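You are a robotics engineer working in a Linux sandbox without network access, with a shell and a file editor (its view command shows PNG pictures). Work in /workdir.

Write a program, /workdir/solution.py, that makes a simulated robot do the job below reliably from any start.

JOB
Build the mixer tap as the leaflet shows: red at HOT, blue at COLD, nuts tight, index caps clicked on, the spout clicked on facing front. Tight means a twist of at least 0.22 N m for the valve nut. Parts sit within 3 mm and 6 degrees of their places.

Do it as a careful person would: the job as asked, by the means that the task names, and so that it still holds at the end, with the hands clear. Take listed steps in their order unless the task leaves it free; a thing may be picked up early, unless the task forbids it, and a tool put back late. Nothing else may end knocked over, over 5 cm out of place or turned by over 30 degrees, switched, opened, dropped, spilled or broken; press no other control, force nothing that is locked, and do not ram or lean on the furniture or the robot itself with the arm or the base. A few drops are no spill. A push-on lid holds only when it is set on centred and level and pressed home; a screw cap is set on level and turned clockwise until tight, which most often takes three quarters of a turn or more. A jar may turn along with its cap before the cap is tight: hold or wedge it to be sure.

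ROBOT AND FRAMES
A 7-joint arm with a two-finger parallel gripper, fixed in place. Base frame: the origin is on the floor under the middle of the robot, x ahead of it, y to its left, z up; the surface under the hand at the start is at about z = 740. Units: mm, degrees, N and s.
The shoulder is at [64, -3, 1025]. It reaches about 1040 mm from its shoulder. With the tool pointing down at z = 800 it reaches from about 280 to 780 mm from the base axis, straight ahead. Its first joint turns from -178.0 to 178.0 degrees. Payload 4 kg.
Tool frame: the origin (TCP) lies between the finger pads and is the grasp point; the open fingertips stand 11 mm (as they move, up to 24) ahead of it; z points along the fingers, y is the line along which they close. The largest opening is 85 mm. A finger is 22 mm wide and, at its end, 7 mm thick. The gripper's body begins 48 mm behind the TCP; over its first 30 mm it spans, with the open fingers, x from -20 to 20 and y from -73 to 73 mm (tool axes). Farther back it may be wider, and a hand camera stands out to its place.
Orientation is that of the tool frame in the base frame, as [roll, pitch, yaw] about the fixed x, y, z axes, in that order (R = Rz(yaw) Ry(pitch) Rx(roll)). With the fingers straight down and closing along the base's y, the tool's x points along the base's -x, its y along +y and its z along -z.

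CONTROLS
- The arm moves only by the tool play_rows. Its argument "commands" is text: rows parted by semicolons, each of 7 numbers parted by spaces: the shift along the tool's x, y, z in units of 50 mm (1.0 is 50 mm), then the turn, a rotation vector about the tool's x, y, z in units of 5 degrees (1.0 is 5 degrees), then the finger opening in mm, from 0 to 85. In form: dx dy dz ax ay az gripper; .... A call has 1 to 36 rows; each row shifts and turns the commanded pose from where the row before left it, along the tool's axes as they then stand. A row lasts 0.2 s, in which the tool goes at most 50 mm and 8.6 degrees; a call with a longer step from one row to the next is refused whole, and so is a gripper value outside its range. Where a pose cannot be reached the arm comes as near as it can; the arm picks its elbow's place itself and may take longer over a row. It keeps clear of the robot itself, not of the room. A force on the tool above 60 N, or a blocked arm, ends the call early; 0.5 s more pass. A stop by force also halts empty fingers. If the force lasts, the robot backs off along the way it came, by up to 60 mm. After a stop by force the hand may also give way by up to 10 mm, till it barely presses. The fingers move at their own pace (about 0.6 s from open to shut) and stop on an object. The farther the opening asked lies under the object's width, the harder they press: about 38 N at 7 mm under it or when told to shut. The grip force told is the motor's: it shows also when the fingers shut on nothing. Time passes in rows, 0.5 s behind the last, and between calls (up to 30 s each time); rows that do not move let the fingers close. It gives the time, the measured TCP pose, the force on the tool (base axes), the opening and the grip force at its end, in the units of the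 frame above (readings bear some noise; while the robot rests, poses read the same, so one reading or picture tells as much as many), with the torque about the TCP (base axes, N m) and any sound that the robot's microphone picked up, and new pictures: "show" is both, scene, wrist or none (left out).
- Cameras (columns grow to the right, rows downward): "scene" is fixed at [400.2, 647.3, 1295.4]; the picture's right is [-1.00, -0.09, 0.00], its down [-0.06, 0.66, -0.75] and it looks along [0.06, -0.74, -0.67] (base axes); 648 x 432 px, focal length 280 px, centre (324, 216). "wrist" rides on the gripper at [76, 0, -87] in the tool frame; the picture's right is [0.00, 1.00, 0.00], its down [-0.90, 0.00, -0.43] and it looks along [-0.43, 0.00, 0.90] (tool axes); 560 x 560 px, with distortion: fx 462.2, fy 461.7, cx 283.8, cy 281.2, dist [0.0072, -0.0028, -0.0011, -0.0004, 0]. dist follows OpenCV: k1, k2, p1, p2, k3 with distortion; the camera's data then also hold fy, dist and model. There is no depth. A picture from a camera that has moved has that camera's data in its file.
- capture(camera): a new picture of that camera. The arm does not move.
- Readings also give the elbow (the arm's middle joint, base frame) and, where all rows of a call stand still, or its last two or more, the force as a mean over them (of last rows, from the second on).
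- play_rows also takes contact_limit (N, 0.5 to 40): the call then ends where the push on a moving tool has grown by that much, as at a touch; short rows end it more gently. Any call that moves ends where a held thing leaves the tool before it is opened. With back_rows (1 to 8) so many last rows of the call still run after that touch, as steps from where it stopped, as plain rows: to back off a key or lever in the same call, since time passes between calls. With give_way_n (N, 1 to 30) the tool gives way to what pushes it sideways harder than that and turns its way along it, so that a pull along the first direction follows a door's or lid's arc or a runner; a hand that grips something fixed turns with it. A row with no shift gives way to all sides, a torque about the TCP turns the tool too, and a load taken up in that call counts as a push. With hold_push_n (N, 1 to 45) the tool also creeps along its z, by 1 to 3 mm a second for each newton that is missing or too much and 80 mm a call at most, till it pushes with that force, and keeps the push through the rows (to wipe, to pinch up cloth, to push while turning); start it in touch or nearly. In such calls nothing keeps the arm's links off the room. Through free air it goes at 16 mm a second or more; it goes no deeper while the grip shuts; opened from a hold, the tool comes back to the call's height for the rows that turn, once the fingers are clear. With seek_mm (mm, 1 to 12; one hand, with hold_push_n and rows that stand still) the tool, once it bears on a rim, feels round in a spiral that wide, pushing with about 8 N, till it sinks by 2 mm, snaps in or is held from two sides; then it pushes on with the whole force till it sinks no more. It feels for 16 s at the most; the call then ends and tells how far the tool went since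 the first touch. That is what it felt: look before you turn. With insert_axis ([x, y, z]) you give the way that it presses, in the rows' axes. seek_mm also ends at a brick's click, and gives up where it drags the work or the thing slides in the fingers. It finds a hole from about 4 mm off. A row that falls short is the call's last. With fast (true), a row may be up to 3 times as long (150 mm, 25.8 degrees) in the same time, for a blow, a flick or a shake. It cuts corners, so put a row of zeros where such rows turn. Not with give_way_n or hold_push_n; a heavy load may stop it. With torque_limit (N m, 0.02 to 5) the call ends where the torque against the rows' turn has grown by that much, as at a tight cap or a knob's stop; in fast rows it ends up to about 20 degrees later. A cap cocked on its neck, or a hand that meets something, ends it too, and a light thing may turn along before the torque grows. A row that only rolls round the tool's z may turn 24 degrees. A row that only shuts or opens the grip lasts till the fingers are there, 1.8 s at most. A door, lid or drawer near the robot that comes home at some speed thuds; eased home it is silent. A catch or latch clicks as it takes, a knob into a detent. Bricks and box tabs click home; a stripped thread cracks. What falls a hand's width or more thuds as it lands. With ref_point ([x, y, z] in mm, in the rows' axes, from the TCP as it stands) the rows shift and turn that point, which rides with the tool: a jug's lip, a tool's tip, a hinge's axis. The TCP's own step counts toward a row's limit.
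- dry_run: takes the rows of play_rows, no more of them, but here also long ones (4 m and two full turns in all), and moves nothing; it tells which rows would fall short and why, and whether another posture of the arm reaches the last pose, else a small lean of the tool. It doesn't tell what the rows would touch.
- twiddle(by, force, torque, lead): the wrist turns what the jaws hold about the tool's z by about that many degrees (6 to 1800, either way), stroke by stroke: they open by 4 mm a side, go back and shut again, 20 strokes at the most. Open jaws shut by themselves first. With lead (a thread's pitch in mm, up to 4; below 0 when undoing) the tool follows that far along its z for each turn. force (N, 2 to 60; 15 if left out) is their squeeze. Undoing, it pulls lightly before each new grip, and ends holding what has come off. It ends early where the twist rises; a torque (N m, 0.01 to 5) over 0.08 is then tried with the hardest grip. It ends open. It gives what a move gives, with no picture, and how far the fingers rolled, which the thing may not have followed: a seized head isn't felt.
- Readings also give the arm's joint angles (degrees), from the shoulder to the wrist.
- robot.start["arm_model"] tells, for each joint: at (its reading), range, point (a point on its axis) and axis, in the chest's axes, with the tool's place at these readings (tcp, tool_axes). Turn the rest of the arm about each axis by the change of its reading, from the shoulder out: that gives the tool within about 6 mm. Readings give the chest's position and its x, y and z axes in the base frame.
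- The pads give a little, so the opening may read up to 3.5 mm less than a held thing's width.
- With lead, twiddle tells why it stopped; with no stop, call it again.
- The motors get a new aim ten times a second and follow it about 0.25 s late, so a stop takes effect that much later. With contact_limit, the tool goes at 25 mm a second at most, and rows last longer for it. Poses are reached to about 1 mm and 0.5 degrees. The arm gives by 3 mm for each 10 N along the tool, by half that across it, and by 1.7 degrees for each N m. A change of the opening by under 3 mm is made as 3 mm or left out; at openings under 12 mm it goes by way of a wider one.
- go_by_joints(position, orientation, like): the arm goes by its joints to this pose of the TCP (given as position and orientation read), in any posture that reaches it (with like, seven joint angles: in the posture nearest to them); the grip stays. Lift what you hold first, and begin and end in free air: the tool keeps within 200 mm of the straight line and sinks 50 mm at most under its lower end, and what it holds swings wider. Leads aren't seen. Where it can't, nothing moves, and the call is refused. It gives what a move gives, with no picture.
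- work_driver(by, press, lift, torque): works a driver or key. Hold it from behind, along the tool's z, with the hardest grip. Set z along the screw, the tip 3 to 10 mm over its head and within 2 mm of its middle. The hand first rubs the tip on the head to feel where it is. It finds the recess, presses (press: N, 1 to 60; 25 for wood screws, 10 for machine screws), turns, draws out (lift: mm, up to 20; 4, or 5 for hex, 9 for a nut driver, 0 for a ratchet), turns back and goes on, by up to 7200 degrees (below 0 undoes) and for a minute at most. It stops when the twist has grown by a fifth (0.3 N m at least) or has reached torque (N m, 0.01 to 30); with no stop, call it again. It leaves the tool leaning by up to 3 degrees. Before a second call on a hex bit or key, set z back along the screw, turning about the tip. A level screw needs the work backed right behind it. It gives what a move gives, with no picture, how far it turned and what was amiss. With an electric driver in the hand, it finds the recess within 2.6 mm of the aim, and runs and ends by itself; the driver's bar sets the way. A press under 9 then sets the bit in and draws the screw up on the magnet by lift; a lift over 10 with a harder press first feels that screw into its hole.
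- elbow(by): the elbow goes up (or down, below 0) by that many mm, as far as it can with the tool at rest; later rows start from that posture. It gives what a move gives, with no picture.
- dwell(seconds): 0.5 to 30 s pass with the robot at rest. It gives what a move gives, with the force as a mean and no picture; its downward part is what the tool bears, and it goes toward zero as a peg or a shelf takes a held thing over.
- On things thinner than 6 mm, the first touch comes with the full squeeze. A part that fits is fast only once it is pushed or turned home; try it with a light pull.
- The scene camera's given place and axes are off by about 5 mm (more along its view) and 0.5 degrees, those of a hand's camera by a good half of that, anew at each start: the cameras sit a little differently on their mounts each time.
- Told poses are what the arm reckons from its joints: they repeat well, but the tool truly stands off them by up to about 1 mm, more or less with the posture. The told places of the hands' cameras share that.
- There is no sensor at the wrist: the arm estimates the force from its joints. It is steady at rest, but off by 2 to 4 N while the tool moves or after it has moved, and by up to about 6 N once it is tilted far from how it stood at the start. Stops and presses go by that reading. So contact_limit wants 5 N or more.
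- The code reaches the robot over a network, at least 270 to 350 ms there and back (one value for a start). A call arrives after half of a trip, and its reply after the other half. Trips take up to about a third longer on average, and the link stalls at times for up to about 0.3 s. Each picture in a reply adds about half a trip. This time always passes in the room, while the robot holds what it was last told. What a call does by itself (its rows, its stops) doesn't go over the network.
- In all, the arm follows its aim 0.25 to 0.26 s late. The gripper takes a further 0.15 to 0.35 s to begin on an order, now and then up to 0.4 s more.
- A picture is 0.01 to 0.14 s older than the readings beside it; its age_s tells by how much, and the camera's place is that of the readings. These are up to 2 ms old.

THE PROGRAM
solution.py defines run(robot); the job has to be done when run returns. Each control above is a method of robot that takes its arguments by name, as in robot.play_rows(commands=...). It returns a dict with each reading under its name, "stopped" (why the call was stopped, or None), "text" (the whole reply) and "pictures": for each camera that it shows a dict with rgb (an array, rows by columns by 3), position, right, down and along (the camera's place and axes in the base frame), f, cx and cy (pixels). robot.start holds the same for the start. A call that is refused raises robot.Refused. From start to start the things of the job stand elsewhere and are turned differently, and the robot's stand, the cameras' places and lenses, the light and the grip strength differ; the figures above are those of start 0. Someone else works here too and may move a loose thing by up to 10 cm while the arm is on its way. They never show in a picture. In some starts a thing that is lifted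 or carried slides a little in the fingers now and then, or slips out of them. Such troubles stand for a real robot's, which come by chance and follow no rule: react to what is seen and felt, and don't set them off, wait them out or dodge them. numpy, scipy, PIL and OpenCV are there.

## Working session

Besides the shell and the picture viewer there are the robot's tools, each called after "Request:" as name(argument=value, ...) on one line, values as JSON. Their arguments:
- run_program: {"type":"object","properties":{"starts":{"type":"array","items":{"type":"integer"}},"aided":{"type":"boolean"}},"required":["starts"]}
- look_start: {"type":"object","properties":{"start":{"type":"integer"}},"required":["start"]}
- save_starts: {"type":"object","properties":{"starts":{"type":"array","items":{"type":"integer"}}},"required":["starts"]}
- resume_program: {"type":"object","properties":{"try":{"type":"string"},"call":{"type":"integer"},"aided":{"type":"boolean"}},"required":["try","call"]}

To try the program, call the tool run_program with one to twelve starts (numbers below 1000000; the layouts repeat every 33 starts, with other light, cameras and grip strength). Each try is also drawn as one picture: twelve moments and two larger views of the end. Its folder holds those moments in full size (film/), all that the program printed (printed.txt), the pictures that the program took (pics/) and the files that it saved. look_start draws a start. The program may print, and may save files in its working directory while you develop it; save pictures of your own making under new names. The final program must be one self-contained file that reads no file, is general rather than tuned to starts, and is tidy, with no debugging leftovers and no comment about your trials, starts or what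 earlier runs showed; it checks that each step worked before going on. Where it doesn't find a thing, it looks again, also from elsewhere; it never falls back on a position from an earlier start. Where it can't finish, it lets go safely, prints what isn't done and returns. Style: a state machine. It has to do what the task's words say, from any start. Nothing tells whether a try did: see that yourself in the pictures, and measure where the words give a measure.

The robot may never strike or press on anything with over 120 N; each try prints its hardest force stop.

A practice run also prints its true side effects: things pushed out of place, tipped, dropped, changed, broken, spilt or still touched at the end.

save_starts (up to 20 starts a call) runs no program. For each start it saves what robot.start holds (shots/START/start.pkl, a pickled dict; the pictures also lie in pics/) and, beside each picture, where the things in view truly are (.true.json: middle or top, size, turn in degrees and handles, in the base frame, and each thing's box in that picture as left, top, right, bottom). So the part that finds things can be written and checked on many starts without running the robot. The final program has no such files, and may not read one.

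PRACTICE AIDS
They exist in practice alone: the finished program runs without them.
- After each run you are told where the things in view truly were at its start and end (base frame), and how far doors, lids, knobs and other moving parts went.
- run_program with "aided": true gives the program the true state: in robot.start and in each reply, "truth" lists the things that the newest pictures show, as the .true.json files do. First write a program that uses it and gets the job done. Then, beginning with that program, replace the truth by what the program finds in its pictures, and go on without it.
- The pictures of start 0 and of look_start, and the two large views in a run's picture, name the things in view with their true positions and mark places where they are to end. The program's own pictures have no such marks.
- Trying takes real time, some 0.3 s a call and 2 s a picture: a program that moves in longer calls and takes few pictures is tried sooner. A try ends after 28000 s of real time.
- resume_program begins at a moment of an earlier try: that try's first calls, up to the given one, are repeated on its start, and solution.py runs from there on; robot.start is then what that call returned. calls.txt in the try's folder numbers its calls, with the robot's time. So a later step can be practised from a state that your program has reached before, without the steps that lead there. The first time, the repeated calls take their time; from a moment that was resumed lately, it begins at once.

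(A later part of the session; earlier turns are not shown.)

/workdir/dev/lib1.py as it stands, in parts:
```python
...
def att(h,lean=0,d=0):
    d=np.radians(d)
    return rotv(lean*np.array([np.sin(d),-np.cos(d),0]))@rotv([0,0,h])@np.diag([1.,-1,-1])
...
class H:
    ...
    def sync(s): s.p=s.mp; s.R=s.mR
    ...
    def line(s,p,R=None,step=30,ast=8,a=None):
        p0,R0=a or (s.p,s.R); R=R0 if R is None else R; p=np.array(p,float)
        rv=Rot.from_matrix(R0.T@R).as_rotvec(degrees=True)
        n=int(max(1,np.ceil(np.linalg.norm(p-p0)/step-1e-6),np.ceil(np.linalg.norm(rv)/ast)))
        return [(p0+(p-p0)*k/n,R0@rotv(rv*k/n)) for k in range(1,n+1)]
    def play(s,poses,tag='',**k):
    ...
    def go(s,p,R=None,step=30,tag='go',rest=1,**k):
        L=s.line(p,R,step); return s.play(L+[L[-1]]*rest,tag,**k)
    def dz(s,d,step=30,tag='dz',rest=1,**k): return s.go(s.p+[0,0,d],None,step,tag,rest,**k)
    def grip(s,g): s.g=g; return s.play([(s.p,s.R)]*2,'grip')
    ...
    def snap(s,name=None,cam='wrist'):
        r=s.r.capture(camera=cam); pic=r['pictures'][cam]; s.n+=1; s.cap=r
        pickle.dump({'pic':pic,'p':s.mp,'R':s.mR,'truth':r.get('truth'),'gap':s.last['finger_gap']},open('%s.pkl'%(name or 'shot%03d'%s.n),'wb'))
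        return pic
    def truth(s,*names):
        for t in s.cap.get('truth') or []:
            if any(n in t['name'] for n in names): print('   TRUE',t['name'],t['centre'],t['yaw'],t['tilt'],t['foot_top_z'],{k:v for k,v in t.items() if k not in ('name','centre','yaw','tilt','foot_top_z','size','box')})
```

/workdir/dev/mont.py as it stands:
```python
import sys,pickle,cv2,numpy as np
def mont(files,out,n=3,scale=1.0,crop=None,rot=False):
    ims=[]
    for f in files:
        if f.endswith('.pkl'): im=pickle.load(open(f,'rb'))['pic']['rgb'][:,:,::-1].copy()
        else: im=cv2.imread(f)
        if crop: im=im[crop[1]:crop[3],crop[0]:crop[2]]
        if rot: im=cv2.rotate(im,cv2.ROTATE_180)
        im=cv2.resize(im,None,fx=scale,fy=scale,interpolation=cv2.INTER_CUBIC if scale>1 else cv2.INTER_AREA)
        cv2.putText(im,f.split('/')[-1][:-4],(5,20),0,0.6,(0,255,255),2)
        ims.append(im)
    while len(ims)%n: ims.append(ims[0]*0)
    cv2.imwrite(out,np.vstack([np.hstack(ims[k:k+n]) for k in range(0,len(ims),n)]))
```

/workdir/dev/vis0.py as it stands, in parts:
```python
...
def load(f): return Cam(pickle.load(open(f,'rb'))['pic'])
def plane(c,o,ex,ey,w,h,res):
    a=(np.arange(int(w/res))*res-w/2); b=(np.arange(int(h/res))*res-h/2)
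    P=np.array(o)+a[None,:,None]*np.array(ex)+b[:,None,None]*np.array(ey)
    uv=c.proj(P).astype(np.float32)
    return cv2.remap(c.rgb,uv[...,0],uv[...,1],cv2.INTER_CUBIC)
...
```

```bash
cd /workdir; cat runs/011*/printed.txt | grep -v -e '702.0, -152' -e '531.0, -302' -e '534.0, -125' -e ^travel -e ^go | sed 's/ T \[[^]]*\]//; s/mean force: \[[^]]*\]//; s/the force on the tool changed by as much as was asked; the commanded pose now lies on the row.s line, as far along as the tool got/TOUCH/' | cut -c1-200;  tail -1 runs/011*/calls.txt
```

```text
grip       t176 cmd [598.6, 160.4, 822.8] at [599.6, 159.4, 823.5] [-180.0, -0.1, -17.2] F [0.4, 0.3, 1.7] g 59.8 0.1 
dz         t178 cmd [598.6, 160.4, 902.8] at [599.2, 159.7, 903.8] [-179.9, -0.2, -17.2] F [1.6, -0.3, -0.3] g 59.8 0.2 
grip       t192 cmd [424.0, 226.0, 768.8] at [423.6, 225.6, 768.4] [-180.0, 0.1, 90.0] F [-0.4, -0.8, 0.7] g 48.6 37.6 
dz         t194 cmd [424.0, 226.0, 798.8] at [423.9, 225.8, 799.0] [-180.0, 0.1, 90.0] F [0.6, 0.6, 0.0] g 48.6 37.6 
   TRUE valve shroud [424.0, 226.0, 783.0] 12.0 0 [770.0, 796.0] {}
   TRUE valve shroud [600.0, 160.0, 877.0] 12.0 0 [864.0, 890.0] {}
insert     t206 cmd [600.0, 160.0, 828.5] at [600.0, 160.2, 828.5] [-180.0, 0.1, 90.0] F [-1.3, -0.5, -0.3] g 48.6 37.4 stopped in row 35: TOUCH
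   TRUE valve shroud [600.0, 161.0, 813.0] 12.0 0 [800.0, 826.0] {}
grip       t208 cmd [600.0, 160.0, 828.5] at [600.1, 160.2, 828.5] [-180.0, 0.1, 90.0] F [-0.8, -0.4, -0.6] g 62.3 0.0 
dz         t210 cmd [600.0, 160.0, 868.5] at [599.1, 160.3, 868.5] [-180.0, 0.1, 90.0] F [-1.7, 0.2, -0.4] g 62.3 0.0 
   TRUE valve shroud [600.0, 161.0, 813.0] 12.0 0 [800.0, 826.0] {}
grip       t219 cmd [429.0, 372.0, 768.3] at [428.5, 371.8, 768.6] [-180.0, -0.1, 135.8] F [-0.1, -1.4, 0.4] g 32.9 38.0 
dz         t220 cmd [429.0, 372.0, 798.3] at [428.8, 372.0, 798.1] [-180.0, -0.1, 135.8] F [-2.5, 0.6, -0.4] g 32.9 37.3 
   TRUE cross handle [429.0, 372.0, 780.0] 91.0 0 [769.0, 790.0] {}
   TRUE cross handle [600.0, 160.0, 874.0] 90.0 0 [864.0, 885.0] {}
insert     t231 cmd [600.0, 160.0, 854.7] at [599.7, 159.8, 854.7] [180.0, 0.1, 135.0] F [0.6, 0.1, 0.9] g 32.9 37.8 stopped in row 23: TOUCH
   TRUE cross handle [600.0, 160.0, 837.0] 90.0 0 [826.0, 847.0] {}
grip       t233 cmd [600.0, 160.0, 854.7] at [599.8, 160.0, 854.6] [180.0, 0.1, 135.0] F [0.8, 0.2, 0.5] g 44.8 0.0 
dz         t234 cmd [600.0, 160.0, 894.7] at [599.2, 159.7, 894.6] [180.0, 0.1, 135.0] F [1.2, 0.0, 0.4] g 44.8 0.1 
   TRUE cross handle [600.0, 160.0, 836.0] 90.0 0 [826.0, 847.0] {}
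grip       t242 cmd [592.0, 324.0, 766.2] at [591.3, 324.0, 766.2] [-179.8, 0.0, 90.0] F [-0.2, -1.8, 0.9] g 18.9 38.1 
dz         t244 cmd [592.0, 324.0, 796.2] at [591.9, 323.8, 796.0] [-179.9, 0.0, 89.9] F [1.1, 0.0, 0.4] g 18.9 37.9 
   TRUE red index cap [592.0, 324.0, 777.0] 133.0 0 [770.0, 784.0] {}
   TRUE red index cap [600.0, 160.0, 871.0] 133.0 0 [864.0, 879.0] {}
insert     t251 cmd [600.0, 160.0, 873.4] at [599.9, 159.7, 873.4] [-179.9, 0.0, 89.9] F [0.3, -1.0, -0.7] g 18.9 37.9 heard: snap | stopped in row 13: TOUCH
   TRUE red index cap [600.0, 160.0, 855.0] 133.0 0 [847.0, 862.0] {}
push       t253 cmd [600.0, 160.0, 871.9] at [599.9, 159.7, 873.4] [-179.9, 0.0, 90.0] F [-0.4, -1.1, 2.5] g 18.9 38.1 
   TRUE red index cap [600.0, 160.0, 855.0] 133.0 0 [847.0, 862.0] {}
push       t255 cmd [600.0, 160.0, 870.4] at [599.9, 159.7, 873.4] [-179.9, 0.0, 90.0] F [-0.4, -1.0, 4.9] g 18.9 37.7 
   TRUE red index cap [600.0, 160.0, 855.0] 133.0 0 [847.0, 862.0] {}
push       t256 cmd [600.0, 160.0, 868.9] at [599.9, 159.7, 873.4] [-179.9, 0.0, 90.0] F [-1.3, -1.3, 8.0] g 18.9 37.7 
   TRUE red index cap [600.0, 160.0, 855.0] 133.0 0 [847.0, 862.0] {}
push       t258 cmd [600.0, 160.0, 867.4] at [599.9, 159.7, 873.4] [-179.9, 0.0, 90.0] F [-1.9, -1.4, 9.5] g 18.9 37.8 
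   TRUE red index cap [600.0, 160.0, 855.0] 133.0 0 [847.0, 862.0] {}
push       t260 cmd [600.0, 160.0, 865.9] at [599.9, 159.7, 873.3] [180.0, 0.0, 90.0] F [-2.9, -1.7, 12.6] g 18.9 38.0 
   TRUE red index cap [600.0, 160.0, 855.0] 133.0 0 [847.0, 862.0] {}
push       t261 cmd [600.0, 160.0, 864.4] at [599.9, 159.7, 873.3] [180.0, 0.0, 90.0] F [-3.6, -2.0, 14.2] g 18.9 38.4 
   TRUE red index cap [600.0, 160.0, 855.0] 133.0 0 [847.0, 862.0] {}
grip       t264 cmd [600.0, 160.0, 864.4] at [599.9, 159.7, 873.3] [-179.9, 0.0, 90.0] F [0.2, -1.1, 1.5] g 30.1 0.1 
dz         t265 cmd [600.0, 160.0, 904.4] at [599.7, 159.7, 905.1] [-179.9, 0.0, 89.9] F [1.6, -2.1, 1.0] g 30.1 0.1 
   TRUE red index cap [600.0, 160.0, 855.0] 133.0 0 [847.0, 862.0] {}
grip       t273 cmd [502.0, 372.0, 764.5] at [501.3, 372.3, 765.5] [-179.9, 0.0, 89.9] F [0.5, -0.5, 0.3] g 34.6 38.1 
dz         t275 cmd [502.0, 372.0, 794.5] at [501.7, 372.4, 795.8] [-179.9, 0.0, 90.0] F [0.2, -0.4, -1.3] g 34.6 37.9 
   TRUE bearing ring [502.0, 372.0, 775.0] 24.0 0 [770.0, 779.0] {}
   TRUE bearing ring [600.0, 70.0, 865.0] 24.0 0 [860.0, 869.0] {}
insert     t288 cmd [600.0, 70.0, 833.5] at [599.7, 69.8, 833.5] [-179.9, 0.0, 90.0] F [1.4, -0.6, 1.6] g 34.6 37.9 stopped in row 31: TOUCH
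   TRUE bearing ring [600.0, 70.0, 813.0] 24.0 0 [808.0, 817.0] {}
grip       t290 cmd [600.0, 70.0, 833.5] at [599.7, 69.8, 833.5] [-179.9, 0.0, 89.9] F [1.5, -0.5, 1.5] g 44.8 0.0 
dz         t291 cmd [600.0, 70.0, 873.5] at [599.6, 70.0, 873.1] [-179.9, 0.0, 89.9] F [0.6, -0.2, -0.3] g 44.8 0.0 
   TRUE bearing ring [600.0, 70.0, 812.0] 24.0 0 [808.0, 817.0] {}
grip       t303 cmd [677.0, -292.0, 763.8] at [676.8, -291.6, 763.5] [179.8, 0.1, -89.9] F [1.0, -0.9, 0.9] g 43.8 37.7 
dz         t304 cmd [677.0, -292.0, 793.8] at [676.8, -291.9, 793.1] [179.8, 0.1, -89.9] F [-1.8, -0.6, -1.8] g 43.8 37.9 
   TRUE spout collar [677.0, -292.0, 776.0] 159.0 0 [769.0, 784.0] {}
   TRUE spout collar [601.0, 70.0, 867.0] 159.0 0 [860.0, 874.0] {}
insert     t317 cmd [600.0, 70.0, 831.6] at [600.3, 69.9, 831.6] [-180.0, 0.0, -89.9] F [-1.8, 0.0, 0.5] g 43.8 38.0 stopped in row 30: TOUCH
   TRUE spout collar [601.0, 70.0, 815.0] 159.0 0 [808.0, 822.0] {}
grip       t319 cmd [600.0, 70.0, 831.6] at [600.3, 70.0, 831.6] [-180.0, 0.0, -89.9] F [-1.6, 0.2, 0.2] g 54.9 0.0 
dz         t320 cmd [600.0, 70.0, 871.6] at [599.9, 69.9, 872.1] [-180.0, 0.0, -89.9] F [0.0, 1.0, -2.3] g 54.9 0.1 
   TRUE spout collar [600.0, 70.0, 815.0] 159.0 0 [808.0, 822.0] {}
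179 320.8 s capture
```

```bash
cd /workdir/dev; python3 -c "
from vis0 import *
from mont import *
d='../runs/005_start0/'
out=[]
for n in ('side_spout','body_a'):
    c=load(d+n+'.pkl'); c.pos+=[3,2,0]
    im=plane(c,[725,4,840],[0,-1,0],[0,0,-1],200,220,1/3.5)[:,:,::-1].copy()
    for z in range(740,950,10):
        v=int((950-z)*3.5); cv2.line(im,(0,v),(700 if z%50==0 else 12,v),(0,255,0),1); cv2.putText(im,str(z),(14,v),0,.35,(0,255,0))
    for y in range(-90,104,10):
        u=int((104-y)*3.5); cv2.line(im,(u,0),(u,770 if y%50==0 else 12),(0,255,0),1); cv2.putText(im,str(y),(u-10,24),0,.35,(0,255,0))
    out.append(im)
cv2.imwrite('../view/a.png',np.hstack(out))
d='../runs/011_start0/'
mont(['../runs/008_start0/'+n+'.pkl' for n in 'red_hover red_done nut_hover'.split()]+[d+n+'.pkl' for n in 'shroud_hover shroud_done handle_hover handle_done cap_hover cap_done ring_hover collar_hover collar_done'.split()],'../view/b.png',4,1.1,(130,150,440,450))
"
```

```text
(no output)
```

View /workdir/view/a.png

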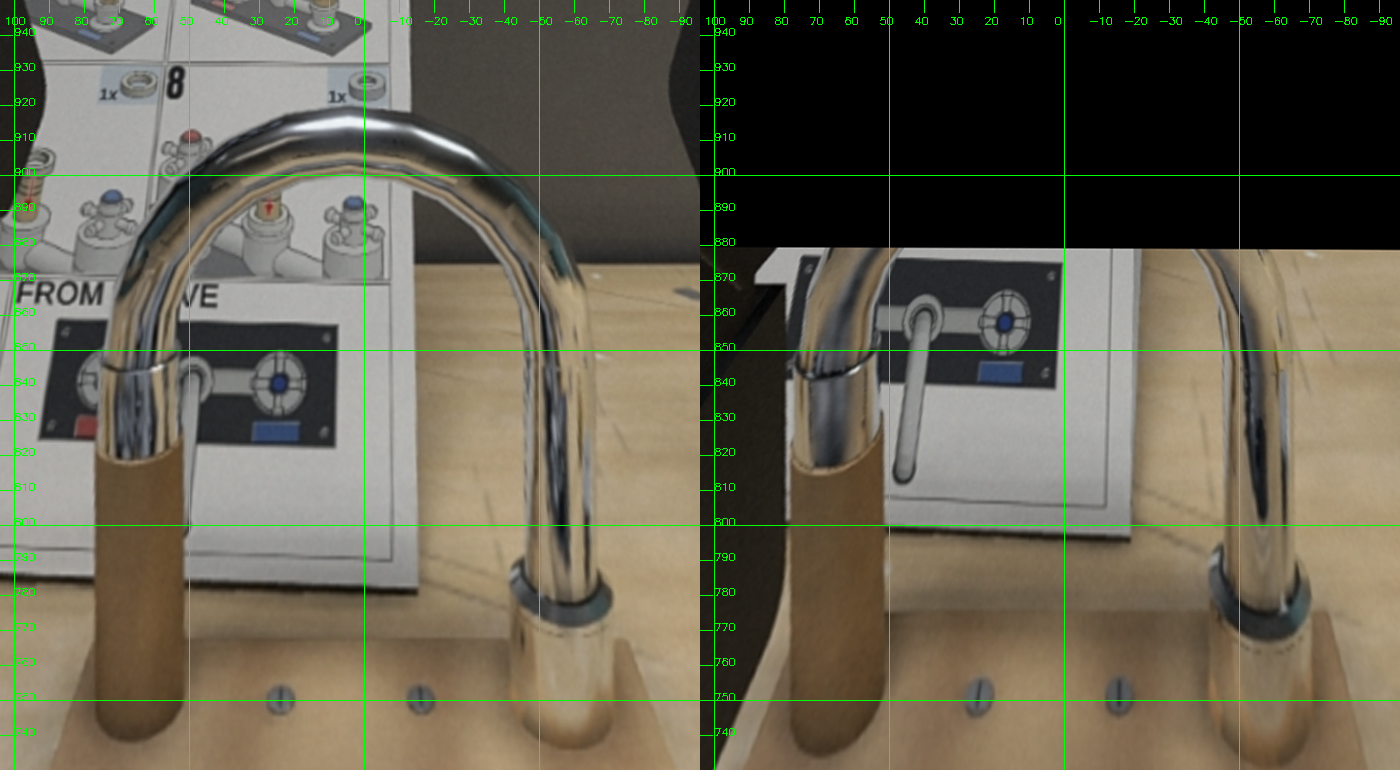

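View /workdir/view/b.png

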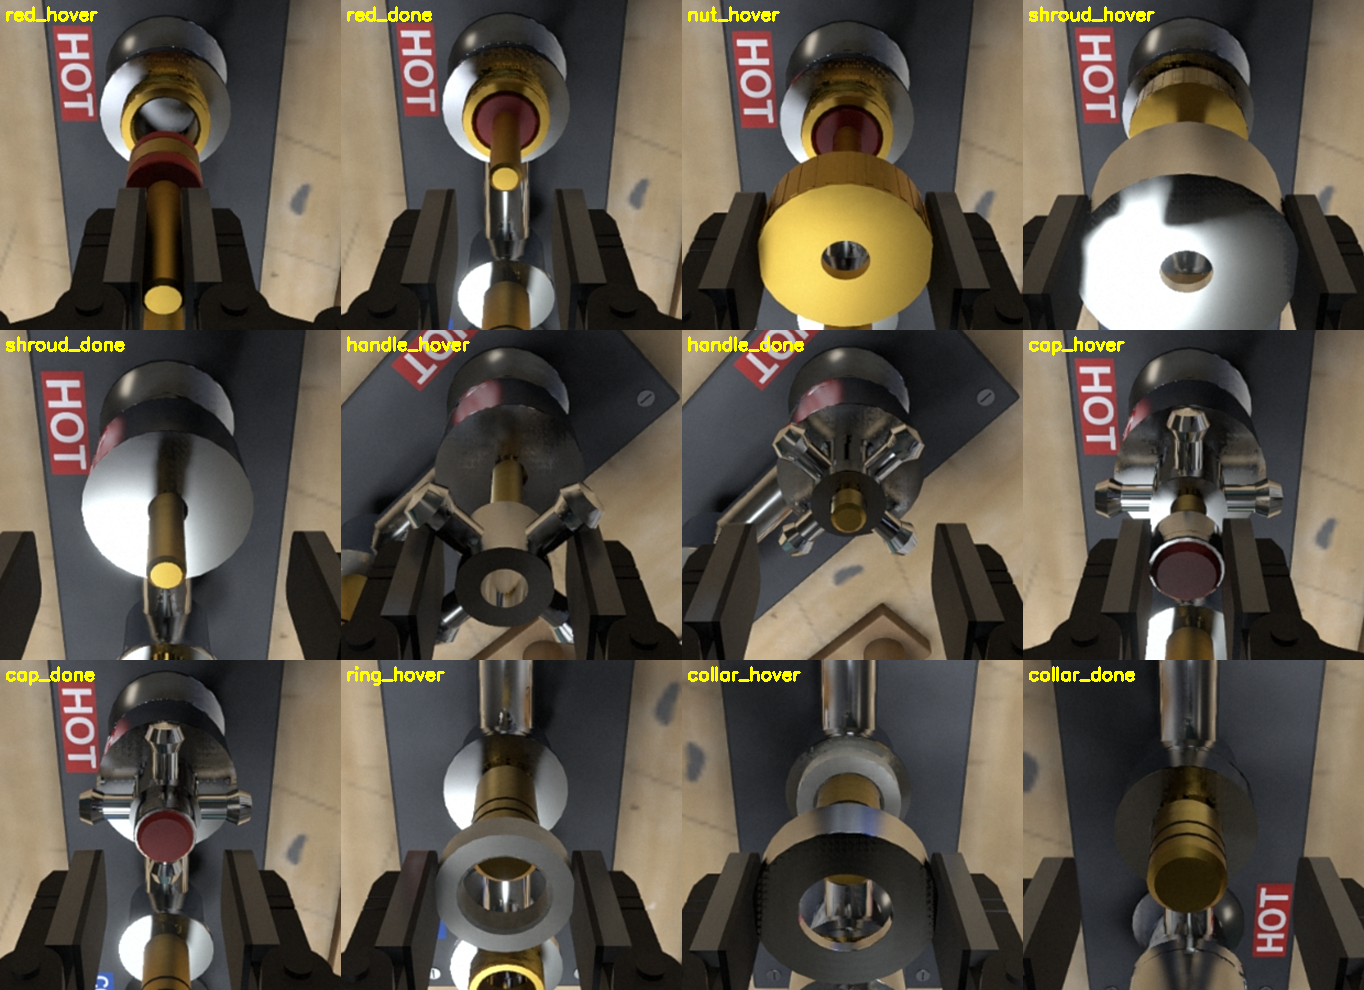

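```bash
cd /workdir; cat dev/lib1.py > solution.py; cat >> solution.py <<'E'
def run(robot):
    a=H(robot,44); a.dz(110)
    L=50
    s=np.array([725,-56,822.]); R=att(0,L,0)
    p=np.array([600,-56,980.])
    a.go(p,R); print(a.last['joint angles'])
    a.go(s-70*R[:,2]); a.snap('sp_pre'); print(a.last['joint angles'])
    a.go(s,step=10); a.snap('sp_at'); a.grip(0); a.snap('sp_grip'); a.truth('spout')
    for i in range(4): a.dz(12,4); 
    a.snap('sp_lift'); a.truth('neck')
    a.dz(65,10)
    p0=a.p.copy(); p1=np.array([600,70,p0[2]])
    a.play([(p0+(p1-p0)*k/18,att(5*k,L,5*k)) for k in list(range(1,19))+[18,18]],'swing'); print(a.last['joint angles'])
    a.snap('sp_hover'); a.truth('neck'); a.snap('sp_scene','scene')
    a.dz(-60,2,'insert',0,contact_limit=8); a.snap('sp_in'); a.truth('neck')
    for i in range(8):
        a.dz(-2,2,'push'); 
        if i%2: a.snap(); a.truth('neck')
    a.sync(); a.dz(2); a.dz(3); a.dz(3); a.snap(); a.truth('neck'); a.sync()
    a.grip(44); a.go(a.p-70*a.R[:,2],step=10); a.snap('sp_done'); a.truth('neck')
E
```

```text
(no output)
```

Request:
resume_program(try="runs/011_start0", call=179, aided=true)

```text
start 0: the program ran to its end; ended at 374 s after 38 calls; force stops 0; side effects: none; picture: runs/012_start0/film.png
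truly, at the start (base frame, mm): red valve middle [458.0, 119.0, 771.0], turned -128.0 degrees; valve shroud middle [424.0, 226.0, 753.0], turned 11.0 degrees; cross handle middle [429.0, 372.0, 750.0], turned 91.0 degrees; blue valve middle [471.0, -58.0, 771.0], turned -66.0 degrees; valve shroud middle [702.0, -152.0, 753.0], turned 119.0 degrees; cross handle middle [531.0, -302.0, 750.0], turned -68.0 degrees; bearing ring middle [502.0, 372.0, 744.0], turned 25.0 degrees; spout collar middle [677.0, -292.0, 747.0], turned 158.0 degrees; valve nut middle [706.0, 217.0, 748.0], turned -81.0 degrees; red index cap middle [592.0, 324.0, 747.0], turned 133.0 degrees; valve nut middle [625.0, -183.0, 748.0], turned -113.0 degrees; blue index cap middle [534.0, -125.0, 747.0], turned -47.0 degrees; swan neck spout middle [725.0, 4.0, 838.0], turned -180.0 degrees
truly, at the end (base frame, mm): valve shroud middle [600.0, 161.0, 813.0], turned 12.0 degrees; cross handle middle [600.0, 160.0, 836.0], turned 90.0 degrees; blue valve middle [472.0, -58.0, 771.0], turned -59.0 degrees; valve shroud middle [702.0, -152.0, 753.0], turned 119.0 degrees; cross handle middle [531.0, -302.0, 750.0], turned -68.0 degrees; spout collar middle [600.0, 70.0, 815.0], turned 159.0 degrees; red index cap middle [600.0, 160.0, 855.0], turned 133.0 degrees; valve nut middle [625.0, -183.0, 748.0], turned -113.0 degrees; blue index cap middle [534.0, -125.0, 747.0], turned -47.0 degrees; swan neck spout middle [708.0, 63.0, 758.0], turned 72.0 degrees; leaflet middle [900.0, 189.0, 873.0], turned -88.0 degrees
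99.7, -30.7, 875.0] at [700.5, -29.7, 875.0] [-179.7, -50.1, 17.4] F [-0.2, 0.8, -0.1] T [-0.04, 0.01, -0.15] g 0.0 21.6 
   TRUE swan neck spout [708.0, 63.0, 758.0] 72.0 94 [731.0, 786.0] {}
push       t355 cmd [699.7, -30.7, 873.0] at [700.6, -29.9, 873.3] [-179.7, -50.1, 17.5] F [0.6, 0.5, -1.0] T [0.0, -0.04, -0.2] g 0.0 22.1 
push       t356 cmd [699.7, -30.7, 871.0] at [700.7, -30.0, 871.2] [-179.7, -50.1, 17.5] F [1.6, 0.1, -1.4] T [0.05, 0.04, -0.08] g 0.0 20.8 
   TRUE swan neck spout [708.0, 63.0, 758.0] 72.0 94 [731.0, 786.0] {}
push       t358 cmd [699.7, -30.7, 869.0] at [700.9, -30.0, 869.1] [-179.7, -50.1, 17.5] F [0.1, -0.3, 0.1] T [0.1, 0.09, -0.07] g 0.0 21.7 
push       t359 cmd [699.7, -30.7, 867.0] at [700.7, -30.0, 867.1] [-179.7, -50.1, 17.5] F [1.1, 0.4, 1.0] T [-0.03, 0.31, -0.08] g 0.0 21.4 
   TRUE swan neck spout [708.0, 63.0, 758.0] 72.0 94 [731.0, 786.0] {}
push       t361 cmd [699.7, -30.7, 865.0] at [700.7, -30.3, 865.1] [-179.7, -50.1, 17.4] F [1.3, -0.5, 1.9] T [0.11, 0.43, 0.0] g 0.0 21.5 
push       t362 cmd [699.7, -30.7, 863.0] at [701.1, -30.2, 863.3] [-179.7, -50.1, 17.4] F [-0.5, -0.9, 0.7] T [0.12, 0.12, -0.02] g 0.0 21.3 
   TRUE swan neck spout [708.0, 63.0, 758.0] 72.0 94 [731.0, 786.0] {}
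push       t363 cmd [699.7, -30.7, 861.0] at [700.8, -30.2, 861.2] [-179.7, -50.1, 17.4] F [1.8, -0.9, -0.2] T [0.15, 0.27, 0.1] g 0.0 21.6 
push       t365 cmd [699.7, -30.7, 859.0] at [701.2, -30.4, 859.2] [-179.7, -50.1, 17.4] F [1.9, 0.4, -0.7] T [0.06, 0.24, -0.02] g 0.0 21.8 
   TRUE swan neck spout [708.0, 63.0, 758.0] 72.0 94 [731.0, 786.0] {}
dz         t366 cmd [701.2, -30.4, 861.2] at [701.2, -30.6, 861.8] [-179.7, -50.1, 17.5] F [2.5, -0.7, -0.9] T [0.13, 0.24, 0.01] g 0.0 21.9 
dz         t368 cmd [701.2, -30.4, 864.2] at [700.8, -30.1, 864.8] [-179.7, -50.1, 17.5] F [-0.8, -0.9, -1.5] T [0.18, -0.14, -0.08] g 0.0 22.0 
dz         t369 cmd [701.2, -30.4, 867.2] at [700.7, -30.1, 867.8] [-179.7, -50.1, 17.5] F [-0.1, -0.4, -1.2] T [0.13, -0.02, -0.11] g 0.0 21.5 
   TRUE swan neck spout [708.0, 63.0, 758.0] 72.0 94 [731.0, 786.0] {}
grip       t371 cmd [700.7, -30.1, 867.8] at [700.7, -29.9, 867.5] [-179.7, -50.1, 17.5] F [-0.1, -0.4, -1.2] T [0.13, -0.01, -0.1] g 44.4 0.0 mean force: [-0.12, -0.49, -1.19]
go         t374 cmd [649.6, -46.6, 912.7] at [649.8, -46.7, 912.8] [-179.8, -50.1, 17.5] F [2.6, -2.1, 0.0] T [0.1, 0.25, 0.21] g 44.4 0.0 
   TRUE swan neck spout [708.0, 63.0, 758.0] 72.0 94 [731.0, 786.0] {}
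```

```bash
cd /workdir; cat > dev/pr.sh <<'E'
cat runs/$1*/printed.txt | sed 's/mean force: \[[^]]*\]//; s/the force on the tool changed by as much as was asked; the commanded pose now lies on the row.s line, as far along as the tool got/TOUCH/' | cut -c1-${2:-220}
E
sh dev/pr.sh 012 | head -24; cd dev; python3 -c "
from mont import *
d='../runs/012_start0/'
mont([d+n+'.pkl' for n in 'sp_pre sp_grip sp_lift sp_hover sp_in sp_done'.split()],'../view/a.png',3,.8)"
```

```text
dz         t323 cmd [599.8, 69.7, 981.7] at [599.9, 69.9, 981.9] [-180.0, 0.0, -89.9] F [1.1, -1.3, 0.2] T [0.09, 0.17, -0.13] g 44.8 0.1 
go         t326 cmd [600.0, -56.0, 980.0] at [599.8, -55.4, 980.0] [179.8, -50.1, -0.1] F [-1.1, -1.0, 0.4] T [0.07, -0.17, 0.09] g 44.8 0.2 
[-23.4, 17.2, -16.0, 126.2, 13.7, -12.6, -4.6]
go         t328 cmd [671.4, -56.0, 867.0] at [671.6, -55.9, 866.7] [179.9, -50.1, -0.1] F [1.4, -1.0, -0.3] T [0.12, 0.26, -0.04] g 44.8 0.0 
[-11.9, 38.2, -4.8, 119.6, 8.9, -27.6, -0.5]
go         t331 cmd [725.0, -56.0, 822.0] at [724.9, -56.5, 821.5] [179.8, -50.1, -0.1] F [-1.3, -1.5, 0.4] T [0.08, -0.06, 0.1] g 44.8 0.0 
grip       t334 cmd [725.0, -56.0, 822.0] at [724.7, -55.7, 821.9] [-179.9, -50.1, -0.2] F [-0.5, 1.4, -2.1] T [-0.03, -0.32, -0.06] g 19.6 37.6 
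   TRUE spout collar [600.0, 70.0, 815.0] 159.0 0 [808.0, 822.0] {}
   TRUE swan neck spout [725.0, 3.0, 838.0] 180.0 0 [752.0, 924.0] {}
dz         t336 cmd [725.0, -56.0, 834.0] at [724.8, -55.4, 832.0] [180.0, -49.9, -0.2] F [-0.2, 1.0, -5.4] T [0.18, -0.11, 0.13] g 19.6 37.9 
dz         t337 cmd [725.0, -56.0, 846.0] at [725.4, -56.7, 845.4] [179.4, -50.1, 0.1] F [2.5, 1.2, -2.3] T [-0.23, 0.21, -0.17] g 19.6 37.8 
dz         t339 cmd [725.0, -56.0, 858.0] at [725.8, -56.2, 858.1] [180.0, -50.0, -0.3] F [0.9, 0.1, -3.9] T [-0.05, -0.06, -0.04] g 19.6 37.5 
dz         t340 cmd [725.0, -56.0, 870.0] at [725.1, -56.5, 870.6] [180.0, -50.0, -0.2] F [1.9, -0.1, -4.1] T [-0.08, -0.02, -0.11] g 19.6 37.8 
   TRUE swan neck spout [725.0, 2.0, 883.0] -180.0 2 [796.0, 970.0] {}
dz         t343 cmd [725.0, -56.0, 935.0] at [724.9, -56.6, 935.2] [180.0, -50.0, -0.2] F [2.7, 0.8, -3.8] T [-0.13, 0.09, -0.37] g 19.6 37.5 
swing      t345 cmd [699.7, -30.7, 935.0] at [699.7, -30.7, 935.0] [-179.8, -50.2, 17.6] F [0.2, -0.1, -1.0] T [0.06, -0.08, -0.24] g 0.0 21.9 stopped in row 4: the held thing left the tool; the commanded pose is now the
[-40.7, 40.1, -40.0, 107.1, 31.6, -4.3, 3.2]
   TRUE swan neck spout [708.0, 63.0, 758.0] 72.0 94 [731.0, 786.0] {}
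insert     t353 cmd [699.7, -30.7, 875.0] at [700.5, -29.7, 875.0] [-179.7, -50.1, 17.4] F [-0.2, 0.8, -0.1] T [-0.04, 0.01, -0.15] g 0.0 21.6 
   TRUE swan neck spout [708.0, 63.0, 758.0] 72.0 94 [731.0, 786.0] {}
push       t355 cmd [699.7, -30.7, 873.0] at [700.6, -29.9, 873.3] [-179.7, -50.1, 17.5] F [0.6, 0.5, -1.0] T [0.0, -0.04, -0.2] g 0.0 22.1 
push       t356 cmd [699.7, -30.7, 871.0] at [700.7, -30.0, 871.2] [-179.7, -50.1, 17.5] F [1.6, 0.1, -1.4] T [0.05, 0.04, -0.08] g 0.0 20.8 
   TRUE swan neck spout [708.0, 63.0, 758.0] 72.0 94 [731.0, 786.0] {}
push       t358 cmd [699.7, -30.7, 869.0] at [700.9, -30.0, 869.1] [-179.7, -50.1, 17.5] F [0.1, -0.3, 0.1] T [0.1, 0.09, -0.07] g 0.0 21.7 
```

View /workdir/view/a.png

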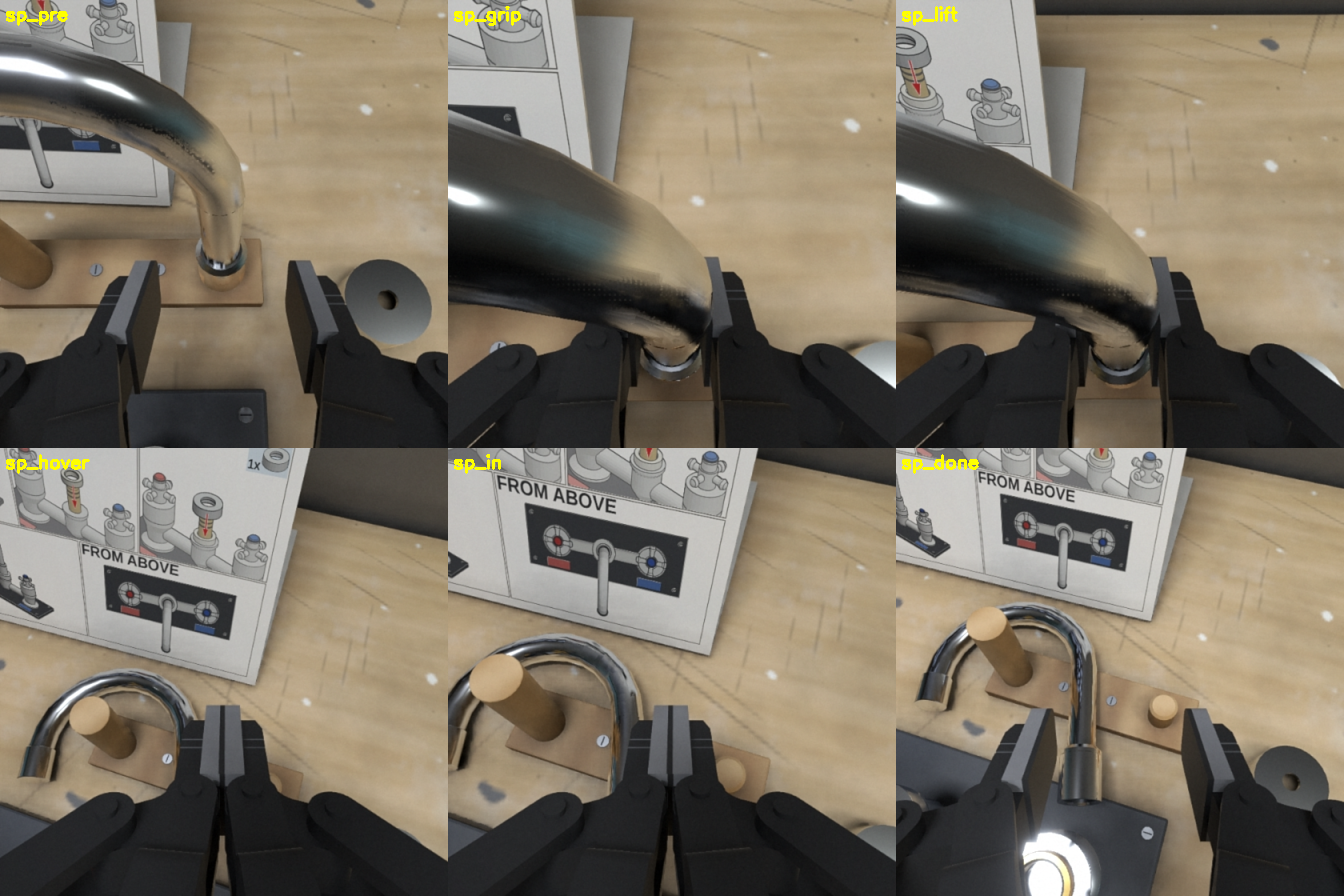

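```bash
cd /workdir; sed -n 180,198p runs/012*/calls.txt | tr '\n' ';'
```

```text
180 322.7 s play_rows;181 326.5 s play_rows;182 328.5 s play_rows;183 328.8 s capture;184 331.3 s play_rows;185 331.7 s capture;186 333.5 s play_rows;187 333.8 s capture;188 335.5 s play_rows;189 337.2 s play_rows;190 338.8 s play_rows;191 340.4 s play_rows;192 340.7 s capture;193 343.2 s play_rows;194 344.9 s play_rows;195 345.5 s capture;196 345.9 s capture;197 353.0 s play_rows;198 353.3 s capture;
```

```bash
cd /workdir; cat dev/lib1.py > solution.py; cat >> solution.py <<'E'
def run(robot):
    a=H(robot,0); L=50
    a.snap(); a.truth('neck')
    p0=a.p.copy(); p1=np.array([600,70,p0[2]])
    for j in range(6):
        a.play([(p0+(p1-p0)*k/36,att(2.5*k,L,2.5*k)) for k in range(6*j+1,6*j+7)],'swing'); print(a.last['joint angles'])
        a.snap('sp_hover'); a.truth('neck')
        if a.last['stopped']: return
    a.dz(-60,2,'insert',0,contact_limit=8); a.snap('sp_in'); a.truth('neck')
    for i in range(8):
        a.dz(-2,2,'push'); 
        if i%2: a.snap(); a.truth('neck')
    a.sync(); a.dz(2); a.dz(3); a.dz(3); a.snap(); a.truth('neck'); a.sync()
    a.grip(44); a.go(a.p-70*a.R[:,2],step=10); a.snap('sp_done'); a.truth('neck')
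E
```

```text
(no output)
```

Request:
resume_program(try="runs/012_start0", call=193, aided=true)

```text
start 0: the program ran to its end; ended at 386 s after 34 calls; force stops 0; side effects: none; picture: runs/013_start0/film.png
truly, at the start (base frame, mm): red valve middle [458.0, 119.0, 771.0], turned -128.0 degrees; valve shroud middle [424.0, 226.0, 753.0], turned 11.0 degrees; cross handle middle [429.0, 372.0, 750.0], turned 91.0 degrees; blue valve middle [471.0, -58.0, 771.0], turned -66.0 degrees; valve shroud middle [702.0, -152.0, 753.0], turned 119.0 degrees; cross handle middle [531.0, -302.0, 750.0], turned -68.0 degrees; bearing ring middle [502.0, 372.0, 744.0], turned 25.0 degrees; spout collar middle [677.0, -292.0, 747.0], turned 158.0 degrees; valve nut middle [706.0, 217.0, 748.0], turned -81.0 degrees; red index cap middle [592.0, 324.0, 747.0], turned 133.0 degrees; valve nut middle [625.0, -183.0, 748.0], turned -113.0 degrees; blue index cap middle [534.0, -125.0, 747.0], turned -47.0 degrees; swan neck spout middle [725.0, 4.0, 838.0], turned -180.0 degrees
truly, at the end (base frame, mm): valve shroud middle [600.0, 161.0, 813.0], turned 12.0 degrees; cross handle middle [600.0, 160.0, 836.0], turned 90.0 degrees; blue valve middle [472.0, -58.0, 771.0], turned -59.0 degrees; valve shroud middle [702.0, -152.0, 753.0], turned 119.0 degrees; cross handle middle [531.0, -302.0, 750.0], turned -68.0 degrees; spout collar middle [600.0, 70.0, 815.0], turned 159.0 degrees; red index cap middle [600.0, 160.0, 855.0], turned 133.0 degrees; valve nut middle [625.0, -183.0, 748.0], turned -113.0 degrees; blue index cap middle [534.0, -125.0, 747.0], turned -47.0 degrees; swan neck spout middle [541.0, 71.0, 908.0], turned -91.0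 degrees; leaflet middle [880.0, 187.0, 873.0], turned -93.0 degrees
ed in row 20: the force on the tool changed by as much as was asked; the commanded pose now lies on the row's line, as far along as the tool got
   TRUE swan neck spout [542.0, 70.0, 910.0] -91.0 0 [823.0, 996.0] {}
push       t366 cmd [600.0, 70.0, 903.9] at [600.0, 70.7, 905.9] [179.7, -50.2, 90.3] F [0.1, 0.4, 1.5] T [0.51, 0.01, 0.24] g 19.6 37.9 
push       t367 cmd [600.0, 70.0, 901.9] at [600.0, 70.7, 905.8] [179.7, -50.2, 90.4] F [-0.4, 0.4, 4.7] T [0.51, 0.03, 0.23] g 19.6 37.7 
   TRUE swan neck spout [541.0, 70.0, 910.0] -91.0 0 [823.0, 996.0] {}
push       t369 cmd [600.0, 70.0, 899.9] at [600.1, 70.8, 905.8] [179.7, -50.1, 90.3] F [-0.8, -0.8, 6.6] T [0.43, 0.05, 0.23] g 19.6 38.2 
push       t370 cmd [600.0, 70.0, 897.9] at [600.1, 70.7, 905.7] [179.7, -50.3, 90.4] F [-1.3, 0.0, 9.7] T [0.48, 0.07, 0.22] g 19.6 37.7 
   TRUE swan neck spout [541.0, 70.0, 909.0] -91.0 1 [823.0, 996.0] {}
push       t372 cmd [600.0, 70.0, 895.9] at [600.1, 70.8, 905.6] [179.6, -50.2, 90.4] F [-1.7, -1.1, 13.2] T [0.43, 0.12, 0.24] g 19.6 37.8 
push       t373 cmd [600.0, 70.0, 893.9] at [599.8, 71.5, 904.8] [179.6, -50.2, 90.5] F [-1.4, -0.1, 16.1] T [0.17, 0.19, 0.44] g 19.6 37.5 heard: snap
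   TRUE swan neck spout [541.0, 71.0, 908.0] -91.0 0 [822.0, 995.0] {}
push       t374 cmd [600.0, 70.0, 891.9] at [599.8, 71.5, 904.8] [179.5, -50.2, 90.5] F [-1.7, 0.9, 18.7] T [0.25, 0.21, 0.15] g 19.6 36.9 
push       t376 cmd [600.0, 70.0, 889.9] at [599.8, 71.5, 904.8] [179.5, -50.3, 90.6] F [-1.9, 1.0, 22.0] T [0.23, 0.31, 0.24] g 19.6 37.8 
   TRUE swan neck spout [541.0, 71.0, 908.0] -91.0 0 [822.0, 995.0] {}
dz         t377 cmd [599.8, 71.5, 906.8] at [599.8, 71.5, 904.8] [179.5, -50.3, 90.6] F [-1.7, 1.2, 20.4] T [0.21, 0.32, 0.25] g 19.6 38.0 
dz         t378 cmd [599.8, 71.5, 909.8] at [599.8, 71.5, 904.8] [179.5, -50.3, 90.5] F [-1.1, 0.1, 16.1] T [0.24, 0.29, 0.54] g 19.6 38.3 
dz         t380 cmd [599.8, 71.5, 912.8] at [599.8, 71.5, 904.7] [179.6, -50.3, 90.5] F [-0.1, 2.3, 9.9] T [0.36, 0.17, 0.12] g 19.6 37.3 
   TRUE swan neck spout [541.0, 71.0, 908.0] -91.0 0 [822.0, 995.0] {}
grip       t383 cmd [599.8, 71.5, 904.7] at [599.9, 71.5, 904.8] [179.7, -50.2, 90.5] F [1.3, -1.1, -1.8] T [0.27, 0.15, 0.29] g 44.4 0.1 mean force: [1.34, -0.78, -1.65]
go         t385 cmd [599.8, 17.6, 949.4] at [600.1, 16.8, 942.8] [179.7, -50.2, 90.5] F [1.8, -0.5, -1.9] T [0.15, 0.13, 0.17] g 44.4 0.0 
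   TRUE swan neck spout [541.0, 71.0, 908.0] -91.0 0 [822.0, 995.0] {}
```

```bash
cd /workdir; sh dev/pr.sh 013 | head -28
```

```text
   TRUE swan neck spout [726.0, 2.0, 939.0] 179.0 0 [853.0, 1026.0] {}
swing      t346 cmd [704.2, -35.0, 934.9] at [703.9, -35.0, 936.0] [179.7, -50.0, 15.2] F [0.6, -0.5, -2.6] T [-0.02, 0.13, -0.04] g 19.6 37.9 
[-36.8, 38.2, -35.2, 107.2, 28.6, -5.7, 2.1]
   TRUE swan neck spout [689.0, 21.0, 939.0] -166.0 0 [853.0, 1026.0] {}
swing      t348 cmd [683.3, -14.0, 934.9] at [683.3, -14.2, 935.0] [179.9, -50.3, 30.0] F [0.6, -0.8, -3.7] T [0.13, 0.05, -0.11] g 19.6 37.6 
[-53.6, 50.2, -59.4, 104.6, 40.0, 7.2, 13.0]
   TRUE swan neck spout [654.0, 36.0, 939.0] -151.0 1 [852.0, 1026.0] {}
swing      t351 cmd [662.5, 7.0, 934.9] at [663.0, 6.7, 935.3] [179.9, -50.1, 45.2] F [1.1, -0.3, -3.3] T [0.01, 0.0, -0.03] g 19.6 38.2 
[-59.4, 63.6, -76.0, 99.0, 42.6, 25.8, 28.5]
   TRUE swan neck spout [621.0, 48.0, 939.0] -136.0 0 [853.0, 1026.0] {}
swing      t354 cmd [641.7, 28.0, 934.9] at [642.1, 27.5, 935.5] [-180.0, -50.0, 60.3] F [1.4, -2.3, -2.3] T [0.22, 0.12, 0.27] g 19.6 37.9 
[-58.4, 72.3, -84.7, 91.9, 39.8, 42.8, 44.3]
   TRUE swan neck spout [591.0, 56.0, 939.0] -121.0 0 [853.0, 1026.0] {}
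swing      t356 cmd [620.8, 49.0, 934.9] at [620.0, 48.7, 936.0] [-179.9, -50.0, 75.0] F [-0.1, 0.1, -3.1] T [0.19, -0.14, -0.03] g 19.6 37.6 
[-54.5, 77.3, -89.7, 84.6, 37.7, 57.9, 56.4]
   TRUE swan neck spout [563.0, 63.0, 940.0] -106.0 0 [853.0, 1026.0] {}
swing      t359 cmd [600.0, 70.0, 934.9] at [599.8, 70.0, 935.8] [-179.8, -50.2, 89.9] F [2.6, -0.7, -1.2] T [-0.23, 0.22, 0.34] g 19.6 37.9 
[-48.4, 79.9, -91.8, 76.0, 35.0, 71.8, 67.9]
   TRUE swan neck spout [541.0, 69.0, 940.0] -91.0 1 [853.0, 1027.0] {}
insert     t364 cmd [600.0, 70.0, 905.9] at [600.1, 70.9, 905.9] [179.8, -50.0, 90.2] F [0.5, -0.5, -1.7] T [0.47, -0.01, 0.24] g 19.6 38.0 stopped in row 20: TOUCH
   TRUE swan neck spout [542.0, 70.0, 910.0] -91.0 0 [823.0, 996.0] {}
push       t366 cmd [600.0, 70.0, 903.9] at [600.0, 70.7, 905.9] [179.7, -50.2, 90.3] F [0.1, 0.4, 1.5] T [0.51, 0.01, 0.24] g 19.6 37.9 
push       t367 cmd [600.0, 70.0, 901.9] at [600.0, 70.7, 905.8] [179.7, -50.2, 90.4] F [-0.4, 0.4, 4.7] T [0.51, 0.03, 0.23] g 19.6 37.7 
   TRUE swan neck spout [541.0, 70.0, 910.0] -91.0 0 [823.0, 996.0] {}
push       t369 cmd [600.0, 70.0, 899.9] at [600.1, 70.8, 905.8] [179.7, -50.1, 90.3] F [-0.8, -0.8, 6.6] T [0.43, 0.05, 0.23] g 19.6 38.2 
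push       t370 cmd [600.0, 70.0, 897.9] at [600.1, 70.7, 905.7] [179.7, -50.3, 90.4] F [-1.3, 0.0, 9.7] T [0.48, 0.07, 0.22] g 19.6 37.7 
   TRUE swan neck spout [541.0, 70.0, 909.0] -91.0 1 [823.0, 996.0] {}
push       t372 cmd [600.0, 70.0, 895.9] at [600.1, 70.8, 905.6] [179.6, -50.2, 90.4] F [-1.7, -1.1, 13.2] T [0.43, 0.12, 0.24] g 19.6 37.8 
```

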